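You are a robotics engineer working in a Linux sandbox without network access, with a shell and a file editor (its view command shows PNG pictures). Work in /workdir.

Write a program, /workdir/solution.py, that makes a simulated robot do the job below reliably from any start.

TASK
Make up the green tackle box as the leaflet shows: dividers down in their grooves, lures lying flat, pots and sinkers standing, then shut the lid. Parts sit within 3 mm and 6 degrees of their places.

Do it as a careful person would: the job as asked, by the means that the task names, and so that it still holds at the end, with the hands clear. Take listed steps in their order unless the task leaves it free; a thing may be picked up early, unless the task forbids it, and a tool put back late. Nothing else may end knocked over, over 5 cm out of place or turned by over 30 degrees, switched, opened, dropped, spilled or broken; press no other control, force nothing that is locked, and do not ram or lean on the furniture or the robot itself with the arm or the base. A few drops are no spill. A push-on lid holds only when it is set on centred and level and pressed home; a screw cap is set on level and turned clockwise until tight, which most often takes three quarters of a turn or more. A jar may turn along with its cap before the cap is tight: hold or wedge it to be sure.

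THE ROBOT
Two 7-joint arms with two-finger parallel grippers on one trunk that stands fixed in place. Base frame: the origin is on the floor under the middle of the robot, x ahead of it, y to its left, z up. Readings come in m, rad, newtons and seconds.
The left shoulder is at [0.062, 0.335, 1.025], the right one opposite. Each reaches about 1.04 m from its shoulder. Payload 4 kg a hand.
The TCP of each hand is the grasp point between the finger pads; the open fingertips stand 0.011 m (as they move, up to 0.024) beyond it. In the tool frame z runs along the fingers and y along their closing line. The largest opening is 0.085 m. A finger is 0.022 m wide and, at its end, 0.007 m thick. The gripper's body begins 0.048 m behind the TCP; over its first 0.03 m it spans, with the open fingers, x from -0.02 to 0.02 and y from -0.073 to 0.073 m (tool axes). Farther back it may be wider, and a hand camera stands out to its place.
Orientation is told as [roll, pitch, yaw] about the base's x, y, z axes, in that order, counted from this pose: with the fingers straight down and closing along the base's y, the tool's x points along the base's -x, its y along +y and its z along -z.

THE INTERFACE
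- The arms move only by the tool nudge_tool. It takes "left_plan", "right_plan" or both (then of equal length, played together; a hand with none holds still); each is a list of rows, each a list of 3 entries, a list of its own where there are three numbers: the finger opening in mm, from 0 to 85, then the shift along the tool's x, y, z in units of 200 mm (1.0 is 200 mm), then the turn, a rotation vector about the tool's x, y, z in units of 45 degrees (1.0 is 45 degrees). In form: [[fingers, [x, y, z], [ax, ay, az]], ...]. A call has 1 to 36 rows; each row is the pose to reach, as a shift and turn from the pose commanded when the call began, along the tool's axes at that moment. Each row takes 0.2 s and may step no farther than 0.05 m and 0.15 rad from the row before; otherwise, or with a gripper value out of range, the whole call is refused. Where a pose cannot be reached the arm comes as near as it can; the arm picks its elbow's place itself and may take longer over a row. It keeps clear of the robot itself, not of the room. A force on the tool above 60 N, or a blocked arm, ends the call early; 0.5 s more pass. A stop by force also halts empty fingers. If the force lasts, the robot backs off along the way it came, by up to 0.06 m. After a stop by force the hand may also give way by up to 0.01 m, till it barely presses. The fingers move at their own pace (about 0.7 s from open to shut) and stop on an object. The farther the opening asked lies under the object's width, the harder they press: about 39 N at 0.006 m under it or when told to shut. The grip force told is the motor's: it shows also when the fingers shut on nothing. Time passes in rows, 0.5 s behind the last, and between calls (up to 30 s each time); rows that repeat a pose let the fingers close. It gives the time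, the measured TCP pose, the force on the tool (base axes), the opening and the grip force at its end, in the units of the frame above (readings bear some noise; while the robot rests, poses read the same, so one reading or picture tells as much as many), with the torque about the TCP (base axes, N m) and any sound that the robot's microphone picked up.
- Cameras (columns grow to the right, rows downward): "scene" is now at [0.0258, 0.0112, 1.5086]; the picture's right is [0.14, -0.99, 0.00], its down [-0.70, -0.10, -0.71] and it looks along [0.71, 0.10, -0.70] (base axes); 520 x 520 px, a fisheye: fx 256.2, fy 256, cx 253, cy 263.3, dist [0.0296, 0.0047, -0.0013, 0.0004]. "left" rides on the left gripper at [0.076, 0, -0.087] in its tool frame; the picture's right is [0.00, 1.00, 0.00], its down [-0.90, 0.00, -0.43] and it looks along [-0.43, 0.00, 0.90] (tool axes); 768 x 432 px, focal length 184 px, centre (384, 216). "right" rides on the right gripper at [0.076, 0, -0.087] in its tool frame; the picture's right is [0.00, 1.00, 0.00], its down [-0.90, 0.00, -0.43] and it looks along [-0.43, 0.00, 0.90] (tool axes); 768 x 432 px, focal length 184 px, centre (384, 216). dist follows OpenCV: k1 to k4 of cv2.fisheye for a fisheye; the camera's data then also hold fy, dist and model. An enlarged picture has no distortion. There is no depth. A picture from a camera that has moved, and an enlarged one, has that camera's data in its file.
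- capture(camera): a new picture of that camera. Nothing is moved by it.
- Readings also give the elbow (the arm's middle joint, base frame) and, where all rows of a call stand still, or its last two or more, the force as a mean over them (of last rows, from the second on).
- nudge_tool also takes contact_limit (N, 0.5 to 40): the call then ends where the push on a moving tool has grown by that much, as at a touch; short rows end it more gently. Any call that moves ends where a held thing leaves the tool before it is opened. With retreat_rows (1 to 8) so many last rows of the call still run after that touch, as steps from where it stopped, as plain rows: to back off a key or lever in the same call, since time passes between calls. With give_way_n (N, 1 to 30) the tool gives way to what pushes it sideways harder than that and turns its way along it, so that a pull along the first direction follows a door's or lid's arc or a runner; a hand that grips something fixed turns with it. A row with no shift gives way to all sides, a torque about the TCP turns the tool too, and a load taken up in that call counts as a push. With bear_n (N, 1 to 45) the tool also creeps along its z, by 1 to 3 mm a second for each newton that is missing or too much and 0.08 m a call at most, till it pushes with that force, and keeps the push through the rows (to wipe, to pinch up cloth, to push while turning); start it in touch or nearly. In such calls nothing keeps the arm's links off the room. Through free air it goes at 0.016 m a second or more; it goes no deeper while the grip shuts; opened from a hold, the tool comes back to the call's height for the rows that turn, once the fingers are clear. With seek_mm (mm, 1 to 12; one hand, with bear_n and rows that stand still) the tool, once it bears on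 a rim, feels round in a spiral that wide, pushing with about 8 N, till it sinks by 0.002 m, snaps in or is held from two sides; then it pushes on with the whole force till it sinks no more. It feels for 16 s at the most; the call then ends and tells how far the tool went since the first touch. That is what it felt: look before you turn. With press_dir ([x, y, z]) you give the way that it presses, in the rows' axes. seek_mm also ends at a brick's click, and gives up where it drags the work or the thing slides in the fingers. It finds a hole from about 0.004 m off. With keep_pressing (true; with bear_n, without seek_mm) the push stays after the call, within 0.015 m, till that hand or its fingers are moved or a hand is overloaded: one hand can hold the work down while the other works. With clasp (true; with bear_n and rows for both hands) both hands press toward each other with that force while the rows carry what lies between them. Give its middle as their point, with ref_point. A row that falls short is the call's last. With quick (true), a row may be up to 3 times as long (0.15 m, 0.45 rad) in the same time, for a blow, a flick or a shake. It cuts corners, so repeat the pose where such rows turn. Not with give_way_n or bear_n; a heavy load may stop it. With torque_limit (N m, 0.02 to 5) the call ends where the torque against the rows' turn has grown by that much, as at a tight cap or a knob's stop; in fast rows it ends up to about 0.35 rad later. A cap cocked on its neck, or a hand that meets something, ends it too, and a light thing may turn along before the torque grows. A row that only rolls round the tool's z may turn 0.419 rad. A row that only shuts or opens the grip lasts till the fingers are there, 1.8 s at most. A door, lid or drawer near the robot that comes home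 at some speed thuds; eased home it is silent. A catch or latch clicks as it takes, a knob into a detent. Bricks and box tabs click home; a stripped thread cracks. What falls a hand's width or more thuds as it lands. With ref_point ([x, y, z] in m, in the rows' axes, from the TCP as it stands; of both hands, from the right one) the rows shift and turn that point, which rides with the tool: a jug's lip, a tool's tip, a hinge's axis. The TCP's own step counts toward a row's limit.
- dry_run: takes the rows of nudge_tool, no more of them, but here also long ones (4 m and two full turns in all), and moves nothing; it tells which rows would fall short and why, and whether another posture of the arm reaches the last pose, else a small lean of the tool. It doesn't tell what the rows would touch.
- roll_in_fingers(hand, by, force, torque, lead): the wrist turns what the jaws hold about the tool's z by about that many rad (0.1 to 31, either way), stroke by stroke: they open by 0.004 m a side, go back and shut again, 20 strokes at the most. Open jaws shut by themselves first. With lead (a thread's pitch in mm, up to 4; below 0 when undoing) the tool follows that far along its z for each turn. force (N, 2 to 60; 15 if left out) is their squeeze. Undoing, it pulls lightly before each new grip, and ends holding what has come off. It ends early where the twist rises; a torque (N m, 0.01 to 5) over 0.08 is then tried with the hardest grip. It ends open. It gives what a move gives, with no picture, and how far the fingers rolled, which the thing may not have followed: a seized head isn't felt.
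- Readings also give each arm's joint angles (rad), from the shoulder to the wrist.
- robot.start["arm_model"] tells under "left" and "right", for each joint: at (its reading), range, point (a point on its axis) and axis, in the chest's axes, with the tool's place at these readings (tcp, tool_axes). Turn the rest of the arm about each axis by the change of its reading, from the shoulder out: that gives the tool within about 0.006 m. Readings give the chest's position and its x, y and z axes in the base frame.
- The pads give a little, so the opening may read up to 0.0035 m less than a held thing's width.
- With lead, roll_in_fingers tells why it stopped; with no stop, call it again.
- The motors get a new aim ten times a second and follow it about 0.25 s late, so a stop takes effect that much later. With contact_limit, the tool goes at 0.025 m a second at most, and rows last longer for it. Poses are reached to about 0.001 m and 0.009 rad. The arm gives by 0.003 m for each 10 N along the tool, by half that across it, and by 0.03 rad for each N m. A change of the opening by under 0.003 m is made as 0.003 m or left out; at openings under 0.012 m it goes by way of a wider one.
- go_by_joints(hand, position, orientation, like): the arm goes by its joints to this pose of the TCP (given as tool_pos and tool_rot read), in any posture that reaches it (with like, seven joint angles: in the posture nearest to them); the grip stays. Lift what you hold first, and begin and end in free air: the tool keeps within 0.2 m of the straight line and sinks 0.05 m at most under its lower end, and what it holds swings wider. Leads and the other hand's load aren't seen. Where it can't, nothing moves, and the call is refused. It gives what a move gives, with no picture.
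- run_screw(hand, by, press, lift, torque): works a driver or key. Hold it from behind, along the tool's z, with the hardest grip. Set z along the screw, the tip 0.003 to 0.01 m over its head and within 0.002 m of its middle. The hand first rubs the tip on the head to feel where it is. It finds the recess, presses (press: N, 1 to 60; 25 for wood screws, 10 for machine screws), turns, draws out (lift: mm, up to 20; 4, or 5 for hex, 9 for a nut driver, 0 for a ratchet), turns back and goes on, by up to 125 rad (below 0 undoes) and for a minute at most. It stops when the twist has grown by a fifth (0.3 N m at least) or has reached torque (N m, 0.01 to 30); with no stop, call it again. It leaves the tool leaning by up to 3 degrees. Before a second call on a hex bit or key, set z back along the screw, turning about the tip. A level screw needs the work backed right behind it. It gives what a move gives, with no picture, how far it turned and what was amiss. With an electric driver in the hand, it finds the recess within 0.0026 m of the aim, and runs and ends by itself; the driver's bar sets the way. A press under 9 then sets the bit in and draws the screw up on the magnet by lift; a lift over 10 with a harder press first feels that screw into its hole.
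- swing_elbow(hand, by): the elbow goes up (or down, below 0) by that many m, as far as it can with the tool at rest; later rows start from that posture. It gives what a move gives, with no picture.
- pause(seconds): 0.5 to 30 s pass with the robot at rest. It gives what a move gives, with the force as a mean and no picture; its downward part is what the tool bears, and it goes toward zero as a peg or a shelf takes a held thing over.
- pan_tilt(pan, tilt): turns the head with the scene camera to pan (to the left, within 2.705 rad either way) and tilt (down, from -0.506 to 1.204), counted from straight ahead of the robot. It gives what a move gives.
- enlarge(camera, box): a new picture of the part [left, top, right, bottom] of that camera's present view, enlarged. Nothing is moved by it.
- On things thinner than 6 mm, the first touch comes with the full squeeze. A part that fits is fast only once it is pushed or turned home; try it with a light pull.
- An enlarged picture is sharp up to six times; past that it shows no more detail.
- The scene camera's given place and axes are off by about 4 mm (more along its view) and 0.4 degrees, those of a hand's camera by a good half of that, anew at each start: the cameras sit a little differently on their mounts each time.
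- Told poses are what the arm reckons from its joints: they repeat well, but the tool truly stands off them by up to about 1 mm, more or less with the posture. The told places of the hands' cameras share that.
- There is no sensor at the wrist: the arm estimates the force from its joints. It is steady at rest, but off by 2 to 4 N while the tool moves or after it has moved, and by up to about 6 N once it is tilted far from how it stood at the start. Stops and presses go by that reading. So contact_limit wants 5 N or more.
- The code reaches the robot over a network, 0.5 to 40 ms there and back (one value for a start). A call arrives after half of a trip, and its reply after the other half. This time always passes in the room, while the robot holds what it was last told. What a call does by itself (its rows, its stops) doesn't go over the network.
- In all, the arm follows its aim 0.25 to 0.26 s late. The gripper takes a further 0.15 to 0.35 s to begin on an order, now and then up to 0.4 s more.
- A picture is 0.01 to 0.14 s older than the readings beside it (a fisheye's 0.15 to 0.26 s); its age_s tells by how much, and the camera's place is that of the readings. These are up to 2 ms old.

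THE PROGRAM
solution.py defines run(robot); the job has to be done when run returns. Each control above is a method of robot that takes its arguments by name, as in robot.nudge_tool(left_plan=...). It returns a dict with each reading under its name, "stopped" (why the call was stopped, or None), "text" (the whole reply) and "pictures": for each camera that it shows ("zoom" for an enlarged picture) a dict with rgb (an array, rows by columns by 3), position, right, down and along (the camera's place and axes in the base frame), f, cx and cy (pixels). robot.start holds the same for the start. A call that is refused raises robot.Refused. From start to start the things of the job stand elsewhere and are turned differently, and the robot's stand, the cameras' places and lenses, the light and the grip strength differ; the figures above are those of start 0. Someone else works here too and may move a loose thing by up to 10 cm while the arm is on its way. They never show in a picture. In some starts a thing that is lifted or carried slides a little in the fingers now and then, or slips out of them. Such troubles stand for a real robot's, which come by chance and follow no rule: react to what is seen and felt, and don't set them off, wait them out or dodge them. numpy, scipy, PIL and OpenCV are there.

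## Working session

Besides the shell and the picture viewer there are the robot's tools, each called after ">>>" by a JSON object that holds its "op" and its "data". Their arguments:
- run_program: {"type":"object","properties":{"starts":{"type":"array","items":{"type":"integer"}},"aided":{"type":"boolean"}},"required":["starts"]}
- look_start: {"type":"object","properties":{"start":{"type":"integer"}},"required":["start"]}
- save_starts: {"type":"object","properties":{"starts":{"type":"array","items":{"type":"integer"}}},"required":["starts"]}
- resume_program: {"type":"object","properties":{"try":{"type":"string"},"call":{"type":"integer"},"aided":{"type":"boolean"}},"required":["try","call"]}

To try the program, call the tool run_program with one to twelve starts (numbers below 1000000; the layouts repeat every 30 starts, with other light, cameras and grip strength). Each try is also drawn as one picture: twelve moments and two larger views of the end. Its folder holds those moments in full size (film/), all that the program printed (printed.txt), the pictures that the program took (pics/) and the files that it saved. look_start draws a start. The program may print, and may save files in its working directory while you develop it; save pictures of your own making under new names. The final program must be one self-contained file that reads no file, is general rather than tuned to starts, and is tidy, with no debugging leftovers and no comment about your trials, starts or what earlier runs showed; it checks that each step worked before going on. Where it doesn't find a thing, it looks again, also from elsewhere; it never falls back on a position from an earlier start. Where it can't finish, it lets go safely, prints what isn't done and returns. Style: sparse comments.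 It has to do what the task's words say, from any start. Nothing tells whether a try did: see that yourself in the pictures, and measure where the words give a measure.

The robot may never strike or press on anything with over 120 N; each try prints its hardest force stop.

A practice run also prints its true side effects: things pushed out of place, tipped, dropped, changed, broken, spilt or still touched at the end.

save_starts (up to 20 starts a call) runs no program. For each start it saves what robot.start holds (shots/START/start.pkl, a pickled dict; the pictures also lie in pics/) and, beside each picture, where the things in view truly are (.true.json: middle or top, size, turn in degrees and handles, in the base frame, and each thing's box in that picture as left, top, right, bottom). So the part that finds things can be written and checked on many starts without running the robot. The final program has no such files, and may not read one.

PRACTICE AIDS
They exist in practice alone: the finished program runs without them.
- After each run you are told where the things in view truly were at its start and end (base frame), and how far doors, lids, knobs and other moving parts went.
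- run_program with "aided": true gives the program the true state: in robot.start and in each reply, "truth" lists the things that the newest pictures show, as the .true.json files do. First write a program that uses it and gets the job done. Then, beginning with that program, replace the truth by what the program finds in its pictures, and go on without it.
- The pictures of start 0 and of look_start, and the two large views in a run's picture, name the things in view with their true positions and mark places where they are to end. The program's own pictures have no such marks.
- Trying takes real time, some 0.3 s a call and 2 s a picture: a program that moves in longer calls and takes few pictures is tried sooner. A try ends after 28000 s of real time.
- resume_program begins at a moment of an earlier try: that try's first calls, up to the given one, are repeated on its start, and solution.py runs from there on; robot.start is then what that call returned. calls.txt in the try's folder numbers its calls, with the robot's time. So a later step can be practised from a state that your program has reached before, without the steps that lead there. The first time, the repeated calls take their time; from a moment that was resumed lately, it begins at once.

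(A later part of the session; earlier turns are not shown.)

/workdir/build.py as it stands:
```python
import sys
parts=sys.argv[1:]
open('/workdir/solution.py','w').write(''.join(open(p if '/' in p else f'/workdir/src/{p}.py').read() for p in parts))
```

```bash
cd /workdir && sh b.sh exp/dev.py && wc -l solution.py && cat b.sh && ls
```

```text
2688 solution.py
python /workdir/build.py a_base b_arm bb_things c_see cc_find cd_stray d_rig e_plan f_job "$@"
a.py
b.sh
boxrounds.pkl
build.py
cal1.py
cal2.pkl
cal2.py
cal3.pkl
cal3.py
dat.py
drops.pkl
ed.py
env.pkl
exp
geo.py
good_057.py
lg.sh
lib0.py
lib1.py
lures.pkl
m0.png
m1.png
meas1.py
meas2.py
meas3.py
mont.py
o1.txt
o2.txt
pics
pos0.txt
pos1.txt
runs
shots
solution.py
src
src_027
start0
strays0.pkl
strays1.pkl
sum.sh
t0.py
t1.py
t10.py
t100.py
t101.py
t102.py
t103.py
t104.py
t105.py
t106.py
t107.py
t108.py
t11.py
t12.py
t13.py
t14.py
t15.py
t16.py
t17.py
t18.py
t19.py
t2.py
t20.py
t21.py
t22.py
t23.py
t24.py
t25.py
t25.sh
t26.py
t27.py
t28.py
t29.py
t3.py
t30.py
t31.py
t32.py
t33.py
t34.py
t35.py
t36.py
t37.py
t38.py
t39.py
t4.py
t40.py
t41.py
t42.py
t43.py
t44.py
t45.py
t46.py
t47.py
t48.py
t49.py
t5.py
t50.py
t51.py
t52.py
t53.py
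t54.py
t55.py
t56.py
t57.py
t58.py
t6.py
t7.py
t8.py
t80.py
t81.py
t82.py
t83.py
t84.py
t85.py
t86.py
t87.py
t9.py
t90.py
t91.py
t92.py
t93.py
t94.py
t95.py
t96.py
t97.py
t98.py
t99.py
tab.py
tablerounds.pkl
v.png
v2.png
```

```bash
cd /workdir && cat src/f_job*
```

```text
# ---------------------------------------------------------------- looking about

class Stuck(Exception):
    """The job can't be taken any further."""


class Scout:
    """Moves the hand that is at work about the table, and keeps the world up to date."""

    def __init__(self, robot):
        self.rig, self.world = Rig(robot), World()
        self.planner = Planner(self.rig, self.world)
        self.hand, self.held, self.exit = "left", None, None
        self.doubts, self.hints, self.faces, self.tries = [], [], {}, Counter()
        self.box_in_doubt, self.box_measured = False, False

    def tool(self):
        return self.rig.tool(self.hand)

    def load(self):
        return [placed(self.held.T, self.held.kind.body)] if self.held else []

    def travel(self, hand, goal, opening=None):
        if hand != self.hand:
            self.park()
            self.hand = hand
        if opening not in (None, self.rig.asked[hand]):
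            if not self.planner.may_grip(hand, opening):
                self.park()
            self.rig.grip(hand, opening)
        if np.abs(goal - self.rig.joints(hand)).max() > 0.01:
            try:
                for q in [goal] if self.world.box is None else self.planner.route(hand, goal, self.load()):
                    self.rig.swing(hand, q)
            except Blocked:
                self.planner.shunned[hand].append(goal)
                raise

    def park(self):
        self.travel(self.hand, np.append(PARKED[:6], np.clip(self.rig.joints(self.hand)[6], -1.6, 1.6)))

    def calibrate(self, hand):
        """Finds the mount of a hand's camera, against other backgrounds if the fingers don't stand out."""
        found, q = [], self.rig.joints(hand)
        self.rig.swing(hand, PARKED + [q[0], 0, q[0], 0, 0, 0, q[6]])  # the elbow rises in its own plane, off the wall
        for roll in (np.clip(q[6], -1.6, 1.6), 0, 1.6, -1.6):
            self.travel(hand, np.append(PARKED[:6], roll))
            found.append(self.rig.calibrate(hand))
            if found[-1][0] > 0.8:
                break
        quality, self.rig.mounts[hand] = max(found, key=lambda f: f[0])
        if quality < 0.55:
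            raise Stuck(f"the {hand} camera doesn't show the fingers")

    def scan(self, camera):
        """A map of the table by the head's camera, or by that of a hand held high over it."""
        tiles = [(np.array([x, y, TABLE]), half) for x, half in ((0.38, 64), (0.72, 56)) for y in (0.36, 0, -0.36)]
        if camera == "scene":
            return Scan([self.rig.overlook(place, half) for place, half in tiles])
        above = pose((0.42, 0.17 if camera == "left" else -0.17, 1.17), DOWN)
        self.travel(camera, self.rig.chains[camera].solve(above[None], 0.0)[0][0])
        scan = Scan([self.rig.look(camera, place + corners((-200, 200), (-210, 210), 0)) for place, _ in tiles])
        scan.cover(scan.views[0].blockers[:10], 3)
        return scan

    def survey(self):
        self.park()
        for camera in ("scene",) + HANDS:
            if self.take_stock(self.scan(camera)) and self.world.rack is not None:
                return
        if self.world.box is None:
            raise Trouble("the box is not in sight")

    def take_stock(self, scan):
        world = self.world
        if world.front is None:
            world.front, world.wall = scan.table_edges()
        scan.free &= (scan.points[..., 0] > world.front) & (scan.points[..., 1] < world.wall - 0.01)
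        world.cards = world.cards or scan.cards()
        scan.free &= scan.points[..., 0] < world.back()
        for card in world.cards:
            scan.cover(placed(card, CARD_BODY), 3)
        box, lid = scan.box(world.box)
        if box is None:
            return False
        if world.box is None:
            world.box, world.lid = box, lid
        if np.any(np.array(apart(box, world.box)) > [0.011, 2.5 * DEG]) or lid != world.lid:
            world.move_box(box)
            world.lid, self.box_in_doubt, self.box_measured = lid, bool(world.packed), False
        scan.cover(placed(box, BOX_OUTSIDE), 3)
        scan.cover(placed(lid_pose(box, lid), LID_OPAQUE), 2)
        rack = scan.rack()
        if rack is not None and (world.rack is None or np.linalg.norm((rack - world.rack)[:3, 3]) > 0.03):
            world.move_rack(None)
            world.rack = rack
            world.loose += [Thing(DIVIDER, rack @ slot) for slot in RACK_SLOTS if world.missing()[DIVIDER] == len(RACK_SLOTS)]
        if world.rack is not None:
            scan.cover(placed(world.rack, block((-98, 98), (-28, 28), (0, 36))), 3)
        world.loose = [thing for thing in world.loose if thing.sure or world.racked(thing)]
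        for thing in world.loose:
            scan.cover(placed(thing.T, thing.kind.body), 9)
        for kind in KINDS:
            world.loose += scan.things(kind, world.missing()[kind], self.doubts)
        world.correct(box[:3, 3], 0.24, (world.box - box)[:3, 3])
        return True

    def see(self, thing, reach, spin):
        """Measures a loose thing with the hand's camera; forgets it if it isn't there."""
        world, view = self.world, self.rig.look(self.hand, thing.around(reach + 6 * MM))
        T, thing.quality = refit(thing, [view], reach, spin, [world.screens(thing)])
        if thing.quality < (0.3 if thing.kind.form == "lure" or not thing.upright else 0.4):
            world.loose.remove(thing)
            self.doubts.append(thing)
            self.suspect(thing.place)
            raise Trouble(f"the {thing.kind.name} isn't where it was")
        if not thing.sure and not world.racked(thing):
            world.correct(thing.place, 0.1, (T - thing.T)[:3, 3])
        thing.T, thing.sure = T, True
        return view

    def see_roll(self, lure, reach, spin):
        """How far a lure is rolled off its flat. Where its eye doesn't show, that is far."""
        view = self.see(lure, reach, spin)
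        roll = find_roll(lure, view)
        roll = -28 * DEG if roll is None else np.clip(roll, -28 * DEG, 28 * DEG)
        lure.rolled = not -8 * DEG < roll < 9 * DEG
        return roll

    def see_box(self, reach, views=None):
        world = self.world
        views = views or [self.rig.look(self.hand, apply(world.box, corners((-130, 130), (-68, 68), RIM)))]
        T, quality = fit(world.box, [(view, BOX_SHAPE) for view in views],
                         shifts(reach, X, Y) + shifts(2 * MM, Z) + turns(6 * reach, Z),
                         [placed(self.tool(), blocks) for blocks in self.load()])
        if quality < 0.35 or abs(T[2, 3] - TABLE) > 5 * MM:
            raise Trouble("the box isn't where it was")
        if not self.box_measured:
            world.correct(T[:3, 3], 0.24, (T - world.box)[:3, 3])
        moved, self.box_measured = self.box_measured and apart(T, world.box)[0] > 6 * MM, True
        world.move_box(T)
        if moved:
            self.box_in_doubt = bool(world.packed)
            raise Trouble("the box has moved")

    def see_rack(self):
        world = self.world
        view = self.rig.look(self.hand, apply(world.rack, corners((-120, 120), (-45, 45), 16)))
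        dividers = [(apply(inverse(world.rack) @ thing.T, cloud), cue)
                    for thing in filter(world.racked, world.loose) for cloud, cue in DIVIDER.shape[:1]]
        T, quality = fit(world.rack, [(view, RACK_SHAPE + dividers)], shifts(18 * MM, X, Y) + turns(5 * DEG, Z))
        world.move_rack(T if quality > 0.3 else None)
        if world.rack is None:
            raise Trouble("the rack isn't where it was")

    def see_lid(self):
        world = self.world
        view = self.rig.look(self.hand, np.vstack([apply(lid_pose(world.box, angle), corners((-130, 130), (-135, 0), 0))
                                                   for angle in (LID_SHUT, LID_STOP)]))
        angle, quality = find_lid(world.box, [view])
        if quality > 0.25:
            world.lid = angle

    def suspect(self, place):
        """Notes a place where something may have come to lie."""
        self.hints.append(np.append(place[:2], TABLE + 0.01))
        self.box_in_doubt |= self.world.off_box(place) < 0.08

    def look_round(self, place, region, distance=0.1):
        """Pictures of a region from four sides."""
        hand, postures = self.planner.lookout(place, distance)
        views = []
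        for q in postures[::-1] if hand and self.rig.joints(hand)[6] > 0 else postures:
            self.travel(hand, q, 85)
            views.append(self.rig.look(hand, region))
        return views

    def puzzling(self, thing):
        """Whether it takes a close look to tell which way up a thing is."""
        return not thing.upright or thing.kind in self.faces or thing.kind is DIVIDER and not self.world.racked(thing)

    def vague(self):
        """The things that a survey didn't show well enough."""
        return [thing for thing in self.world.loose
                if not (thing.sure or self.world.racked(thing)) and (thing.quality < 0.6 or self.puzzling(thing))]

    def pick_out(self, views, place):
        """Adds what is missing or vague, as far as the pictures show it; what isn't in a seat gets a closer look."""
        world, guesses = self.world, self.vague()
        world.loose = [thing for thing in world.loose if thing not in guesses]

        def credible(thing):
            near = 4 * MM if world.off_box(thing.place) < 0.02 else 0.03
            return sum(other.kind is thing.kind and np.linalg.norm(other.place - thing.place) < near for other in self.doubts) < 3

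        while found := [thing for kind in world.missing()
                        for thing in list(filter(credible, locate(kind, views, place, 0.17, world)))[:1]]:
            thing = max(found, key=lambda thing: thing.quality)
            if thing.quality < 0.7 or self.puzzling(thing):
                thing = self.examine(thing, views)
            if thing:
                world.loose.append(thing)
        for guess in guesses:
            if world.missing()[guess.kind] and all(np.linalg.norm(guess.place - thing.place) > 0.02 for thing in world.things()):
                world.loose.append(guess)

    def examine(self, thing, views):
        """The thing as it lies by close pictures from all round, or None if it isn't there."""
        close = self.look_round(thing.place, thing.around(0.02), 0.07)
        if not close and thing.quality > 0.5:
            return thing
        views = (views[-4:] if self.world.veiled(thing.place) else []) + [self.rig.look(self.hand, thing.around(0.13))]
        for again in locate(thing.kind, close + views, thing.place, 0.024, self.world) if close else ():
            if again.kind is DIVIDER:
                again.T = righted(again, close, [self.world.screens()])
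            if again.kind.form == "lure":
                again.flipped = self.wrong_side(again, close)
            return again
        self.doubts += [thing] * 3

    def wrong_side(self, lure, views):
        """Whether a lure shows no eye on top, or another pattern than it did at first."""
        if self.world.off_box(lure.place) > 0 and not any(shows_eye(lure, view) for view in views):
            return True
        patterns = [speckles(lure, view, self.world.screens()) for view in views]
        matches = [likeness(known, pattern) for known in self.faces.get(lure.kind, ()) for pattern in patterns]
        return np.isfinite(matches).any() and np.nanmax(matches) < 0.36

    def confirm(self, thing):
        """Takes a close look at a thing that the survey didn't show well."""
        self.world.loose.remove(thing)
        thing = self.examine(thing, [])
        if thing is None:
            return self.survey()
        thing.sure = True
        self.world.loose.append(thing)

    def search(self, place):
        views = self.look_round(place, place + corners((-120, 120), (-120, 120), 0))
        if views:
            self.pick_out(views, place)
        for thing in self.world.strays():
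            self.book(thing)

    def inspect(self):
        """Checks every part in the box, and finds what has strayed into it."""
        world = self.world
        middle = apply(world.box, 0.02 * Z)
        views = self.look_round(middle, apply(world.box, corners((-150, 150), (-90, 90), (0, RIM))))
        if not views:
            raise Stuck("the box is out of reach")
        self.see_box(14 * MM, views)
        world.loose = [thing for thing in world.loose if thing not in world.strays()]
        for slot in list(world.packed):
            part = world.unpack(slot)
            screens = [world.screens(part)]
            T, part.quality = refit(part, views, 5 * MM, 6 * DEG, screens, 4 * MM * (part.kind is DIVIDER))
            if part.quality > (0.4 if part.kind.form == "lure" else 0.58):
                part.T = part.T if part.kind.form == "lure" and np.all(np.array(apart(T, part.T)) < [3 * MM, 4 * DEG]) else T
            elif share_in_view(part, views, screens) > 0.3:
                world.loose.remove(part)
                self.hints.append(part.place)
        self.pick_out(views, middle)
        for thing in world.strays():
            self.book(thing)
        self.box_in_doubt = False

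    def book(self, thing, tries=0):
        """Counts a thing as packed if it sits in a seat; the more tries it has taken, the less is asked."""
        slot, seat = self.world.seating(thing)
        off, askew = apart(seat, thing.T)
        if thing.kind is DIVIDER:  # its grooves hold it sideways, and it can't sit too low
            x, _, z = (inverse(seat) @ thing.T)[:3, 3]
            off = np.hypot(x, max(z, 0)) if off < 6 * MM else off
        tries = max(tries, self.tries["pack", slot], self.tries["check", None])
        slack = np.interp(tries, [2, 5, 9], [2.2, 3, 6]) + (thing.kind is DIVIDER)
        if off < slack * MM and askew < 2 * slack * DEG and not (thing.rolled or thing.flipped):
            self.world.pack(thing, slot)
        return thing not in self.world.loose


# ---------------------------------------------------------------- handling things

class Handler(Scout):
    """Takes things and puts them down, rolls lures flat, draws the box and shuts it."""

    def __init__(self, robot):
        super().__init__(robot)
        self.hold, self.grasp = None, None

    def enter(self, stance):
        self.travel(stance.hand, stance.q, None if self.held else stance.opening)
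        self.exit = self.tool()[:3, 3], unit(stance.lift)

    def leave(self):
        if self.exit:
            (place, way), self.exit = self.exit, None
            left = (place - self.tool()[:3, 3]) @ way
            for length, stride in ((min(left, 0.025), 0.008), (left - 0.025, 0.02)):
                if length > MM:
                    self.rig.nudge(self.hand, length * way, stride)

    def pinch(self, T, stance):
        """Goes in from close by and shuts the fingers on what is at T."""
        rig, hand, hold = self.rig, self.hand, stance.hold
        hold.price += 1.5  # stays on a hold that fails
< truncated lines 309-474 >
...long with the fingertips that much deeper."""
        rig, hand, before = self.rig, stance.hand, thing.place
        self.enter(stance)
        if self.world.off_box(before) < 0:
            self.see_box(14 * MM)
        self.see(thing, 5 * MM, 8 * DEG)
        tips = shifted(stance.T @ stance.hold.tool, thing.place - before)
        self.world.loose.remove(thing)
        self.suspect(thing.place + way / 2)
        for above in (0.032, 0.006) if press < 0 else (0.025,):
            rig.settle(hand, shifted(tips, above * Z), 0.5 * MM)
        if rig.slide(hand, shifted(tips, -8 * MM * Z), 4 * MM, touch=5):
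            rig.nudge(hand, -press * Z, MM)
            rig.nudge(hand, way, 3 * MM, touch=12)
        rig.nudge(hand, 5 * MM * Z, 2 * MM)
        self.leave()

    def draw_box(self, by):
        world = self.world
        stance = self.planner.touch(world.box, wall_holds(), 8)
        if stance is None:
            raise Stuck("the box is out of reach")
        self.enter(stance)
        self.see_box(14 * MM)
        self.rig.approach(self.hand, shifted(world.box @ stance.hold.tool, 0.35 * stance.lift))
        self.see_box(2 * MM)
        self.pinch(world.box, stance)
        start = self.tool()
        try:
            self.rig.approach(self.hand, shifted(start, by), 4 * MM)
        finally:
            gone = (self.tool() - start)[:3, 3] * [1, 1, 0]
            world.move_box(shifted(world.box, gone))
            world.drawn, self.box_measured = world.drawn + gone, False
            self.rig.grip(self.hand, stance.opening)
        self.leave()
        self.survey()

    def lower_lid(self, hand, q, style):
        rig, world = self.rig, self.world
        self.travel(hand, q, LID_OPENING)
        self.see_box(14 * MM)
        path = lid_path(world.box, *style)
        self.exit = self.tool()[:3, 3], Z
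        rig.approach(hand, shifted(path[0], 0.03 * Z))
        rig.approach(hand, path[0], 0.008)
        rig.follow(hand, path[1:])
        rig.nudge(hand, -0.012 * world.box[:3, 1], 2 * MM)
        self.exit = self.tool()[:3, 3] + 0.08 * Z, Z
        self.leave()
        self.see_lid()

    def latch(self):
        """Presses the lid's edge down until it stays there; tells whether it does. A jolt would roll the lures."""
        stance = self.planner.supposing(lid=0).touch(self.world.box, fingertips((0, -55, 48), range(0, 360, 90)), 0)
        if stance is None:
            raise Stuck("the lid's catch is out of reach")
        rig, hand, above = self.rig, stance.hand, self.world.box @ stance.hold.tool

        def feel():
            rig.approach(hand, above)
            if not rig.slide(hand, shifted(above, -0.02 * Z), 0.6 * MM, touch=5):
                raise Trouble("the lid isn't where it was")
            return 48 + (self.tool() - above)[2, 3] / MM

        self.enter(stance)
        ajar = feel()
        for _ in range(60):
            if "click" in rig.now["text"] or rig.now[hand + "_force"][2] > 46:
                break
            rig.nudge(hand, -MM * Z, 0.6 * MM)
        rig.nudge(hand, 0.014 * Z, MM)
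        shut = feel() < max(39, ajar - 2)
        rig.nudge(hand, 5 * MM * Z, MM)
        self.leave()
        return shut


# ---------------------------------------------------------------- the job

LEEWAY = 0.046


class Job(Handler):
    """Chooses each next step from what is known of the table."""

    def __init__(self, robot):
        super().__init__(robot)
        self.order = list(range(len(LEAFLET)))
        self.places, self.stroked = [], []
        self.prepared, self.checked, self.shut = False, False, False

    def run(self):
        for hand in HANDS:
            self.calibrate(hand)
        upset = True
        while not self.shut:
            try:
                if upset:
                    self.regroup()
                upset = False
                self.step()
            except Trouble as trouble:
                print(f"Looking again: {trouble}")
                self.count("get on", None, 40)
                upset = True

    def regroup(self):
        if self.held:
            self.rig.grip(self.hand, self.rig.asked[self.hand])
            if not self.holding():
                self.held = None
                self.suspect(self.tool()[:3, 3])
                self.hold.price += 2 * (self.tries["slip", self.hold] > 0)
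                self.tries["slip", self.hold] += 1
        self.checked = False
        self.leave()
        self.survey()

    def step(self):
        world = self.world
        rolled = [thing for thing in world.loose if thing.rolled]
        flipped = [thing for thing in world.loose if thing.flipped and thing.tilt < 15 * DEG and thing not in world.strays()]
        likely = [thing for thing in self.vague() if not self.hints or apart(pose(self.hints[-1]), thing.T)[0] < 0.15]
        if not world.missing() and not self.vague():
            self.hints, self.places = [], []
        if self.held:
            self.set_down()
        elif world.lid == LID_SHUT:
            self.finish()
        elif self.box_in_doubt:
            self.inspect()
        elif likely:
            self.count("make things out", None, 40)
            self.confirm(likely[0])
        elif flipped:
            self.turn_over(flipped[0])
        elif rolled:
            self.count("flatten", rolled[0].kind, 10)
            self.flatten(rolled[0])
            self.book(rolled[0])
        elif world.strays() and not self.hints:
            self.clear(max(world.strays(), key=lambda thing: thing.place[2]))
        elif world.missing() or self.vague():
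            self.hunt()
        elif not self.prepared:
            self.prepare()
        elif world.due():
            self.pack()
        elif np.linalg.norm(world.drawn) > LEEWAY:
            self.draw_box(-world.drawn)
        elif not self.checked:
            self.check()
        else:
            self.count("shut the lid", None, 5)
            way = self.planner.lid_way()
            self.lower_lid(*way) if way else self.make_room(Planner.lid_way, -X)

    def prepare(self):
        """While the box is empty, frees what lies under its lid and brings it into reach, without leaving it far off."""
        world, far = self.world, np.linalg.norm(self.world.drawn) > LEEWAY
        then = self.planner.undrawn() if far else self.planner
        covered = [thing for thing in world.loose if then.world.off_box(thing.place) < 0.17 and not then.gets(thing)]
        toward = unit((world.box[:3, 3] - covered[0].place) * [1, 1, 0]) if covered else -X
        self.tries["prepare", None] += 1
        with contextlib.suppress(Stuck):
            if not world.drawn.any() and self.tries["prepare", None] < 3 and (covered or not then.reaches_all()):
                return self.make_room(lambda planner: all(map(planner.gets, covered)) and planner.reaches_all(), toward, LEEWAY)
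        with contextlib.suppress(Stuck):
            if covered and self.tries["prepare", None] < 8:
                return self.fetch(covered[0])
        self.prepared = True
        if far:
            self.draw_box(-world.drawn)

    def open_slots(self):
        """The slots that may be filled now."""
        stage = next((stage for stage in STAGES if set(stage) - set(self.world.packed)), ())
        return [slot for slot in self.order if slot in stage and slot not in self.world.packed]

    def fill(self, move, slot):
        self.count("pack", slot, 10)
        self.checked = False
        self.carry(move)

    def pack(self):
        world, planner, slots = self.world, self.planner, self.open_slots()
        reached = list(filter(planner.reaches, slots))
        if not reached:
            return self.make_room(lambda planner: planner.reaches(slots[0]), -X)
        for slot in reached:
            things = [thing for thing in world.loose if thing.kind is LEAFLET[slot][0]]
            if move := cheapest(planner.pack(thing, slot) for thing in things):
                return self.fill(move, slot)
            if self.tries["relay", slot] < 6 and (move := next(filter(None, map(planner.relay, things)), None)):
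                self.tries["relay", slot] += 1
                return self.carry(move)
            self.order.append(self.order.pop(self.order.index(slot)))
        self.fetch(things[0])

    def make_room(self, helps, toward, most=0.15):
        """Draws the box to a place where the next step can be done."""
        self.count("make room", None, 6)
        for T in self.planner.box_places(toward, most):
            if helps(self.planner.supposing(box=T)):
                return self.draw_box((T - self.world.box)[:3, 3])
        raise Stuck("the next step is out of reach")

    def clear(self, stray):
        """Moves a stray to its seat or out of the box; what keeps the fingers from it comes out first."""
        world, planner = self.world, self.planner
        slot, seat = world.seating(stray)
        off, askew = apart(seat, stray.T)
        near = stray.fit and stray.kind is not DIVIDER and off < 0.024 and askew < 40 * DEG and not hidden(
            apply(seat, stray.kind.middle), stray.place[None], world.parts(stray))[0]
        self.checked = False
        if near and stray.kind.form == "lure" and stray.rolled is None:
            self.flatten(stray)
            return self.book(stray)
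        stance = near and self.tries["pack", slot] < 6 and planner.shove(stray, seat)
        if stance:
            self.count("pack", slot, 10)
            return self.shove(stray, stance)
        move = (near or slot in self.open_slots()) and planner.pack(stray, slot)
        if move:
            return self.fill(move, slot)
        if near and self.tries["pack", slot] < 5 and self.book(stray, 5):
            self.tries["pack", slot] = 5
            return
        self.count("clear the box", None, 40)
        beside = [thing for thing in world.strays() if thing is not stray and outside(stray.place, placed(thing.T, thing.kind.body)).min() < 0.03]
        move = next(filter(None, map(planner.relay, [stray] + beside)), None)
        stroke = not move and planner.stroke(stray, (seat - stray.T)[:3, 3] * [1, 1, 0] if near else world.to_open(stray))
        futile = len(self.stroked) > 3 or any(np.linalg.norm(place - stray.place) < 3 * MM for place in self.stroked)
        if move := move or (futile or not stroke) and self.unpack_beside(stray):
            self.stroked = []
            return self.carry(move)
        if not stroke:
            raise Stuck(f"the {stray.kind.name} can't be got out of the box")
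        self.stroked.append(stray.place)
        self.coax(stray, *stroke)

    def unpack_beside(self, stray):
        """A move that takes a part near a stray out of the box again, those of its own row first; or None."""
        world = self.world
        row = np.sign(apply(inverse(world.box), stray.place)[1])
        gaps = {slot: np.linalg.norm(world.part(slot).place - stray.place) for slot in world.packed}
        for slot in sorted((slot for slot in gaps if gaps[slot] < 0.08), key=lambda slot: gaps[slot] + (LEAFLET[slot][1] != row)):
            lying, part = world.packed[slot], world.unpack(slot)
            if move := self.planner.relay(part):
                return move
            part.T = world.box @ lying
            world.pack(part, slot)
        return next(filter(None, map(self.planner.relay, world.strays())), None)

    def turn_over(self, lure):
        """A lure on its edge is rolled flat and looked at again; one on its wrong side is turned over."""
        self.tries["turn over", lure.kind] += 1
        if self.tries["turn over", lure.kind] > 12:
            lure.flipped = False
        elif lure.rolled is None:
            lure.sure = not self.flatten(lure)
        elif move := self.planner.overturn(lure):
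            self.carry(move)
        else:
            self.fetch(lure)

    def fetch(self, thing):
        """Gets a thing that can't be taken as it should be into the open: by hand, or by drawing the box away."""
        planner = self.planner
        self.count("get at a part", thing.kind, 16)
        if move := planner.relay(thing):
            return self.carry(move)
        for way in planner.ways_out(thing) if not self.world.racked(thing) and self.tries["get at a part", thing.kind] % 4 else ():
            if stance := thing.upright and thing.kind is not DIVIDER and planner.shove(thing, shifted(thing.T, way)):
                return self.shove(thing, stance, way)
            if stroke := planner.stroke(thing, way):
                return self.coax(thing, *stroke)
        self.make_room(lambda planner: planner.relay(thing), unit(self.world.box[:3, 3] - thing.place))

    def hunt(self):
        """Looks for what is missing: where it was lost, in and behind the box, in the rack, then all over."""
        world = self.world
        if self.hints:
            self.places.insert(0, self.hints.pop())
        if not self.places:
            self.count("find everything", None, 3)
            self.box_in_doubt, self.doubts = True, []
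            self.places = [*([world.rack[:3, 3]] if world.rack is not None and world.missing()[DIVIDER] else []),
                           *apply(world.box, corners((-70, 70), 170, 10)),
                           *grid(np.arange(world.front + 0.09, 0.8, 0.19), np.arange(world.wall - 0.1, -0.65, -0.2), [TABLE + 0.01])]
        else:
            self.search(self.places.pop(0))

    def check(self):
        """The last look into the box, with a close one at each lure."""
        self.count("check", None, 12)
        self.inspect()
        self.checked = not self.world.due()
        for slot in [slot for slot in self.world.packed if LEAFLET[slot][0].form == "lure"] * self.checked:
            lying, lure = self.world.packed[slot], self.world.unpack(slot)
            if self.flatten(lure):
                self.checked &= self.tries["check", None] > 6
                self.book(lure)
            else:
                lure.T = self.world.box @ lying
                self.world.pack(lure, slot)

    def finish(self):
        for thing in self.world.strays():
            self.book(thing)
        if self.world.due():
            raise Stuck("the lid has fallen shut")
        self.count("latch the lid", None, 3)
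        self.shut = self.latch()

    def withdraw(self):
        """Lets go of whatever is held, low over the table, and takes the hands away."""
        for action in (self.leave, lambda: self.held and self.set_down(), self.leave, self.park):
            try:
                action()
            except (Trouble, Stuck) as trouble:
                print(f"While withdrawing: {trouble}")


def run(robot):
    job = Job(robot)
    try:
        job.run()
    except (Stuck, Trouble) as reason:
        left = [LEAFLET[slot][0].name for slot in job.world.due()] + ["shutting the lid"]
        print(f"Stopped: {reason}. Not done: {', '.join(left)}.")
    job.withdraw()
    if job.shut:
        print("The tackle box is made up and shut.")
```

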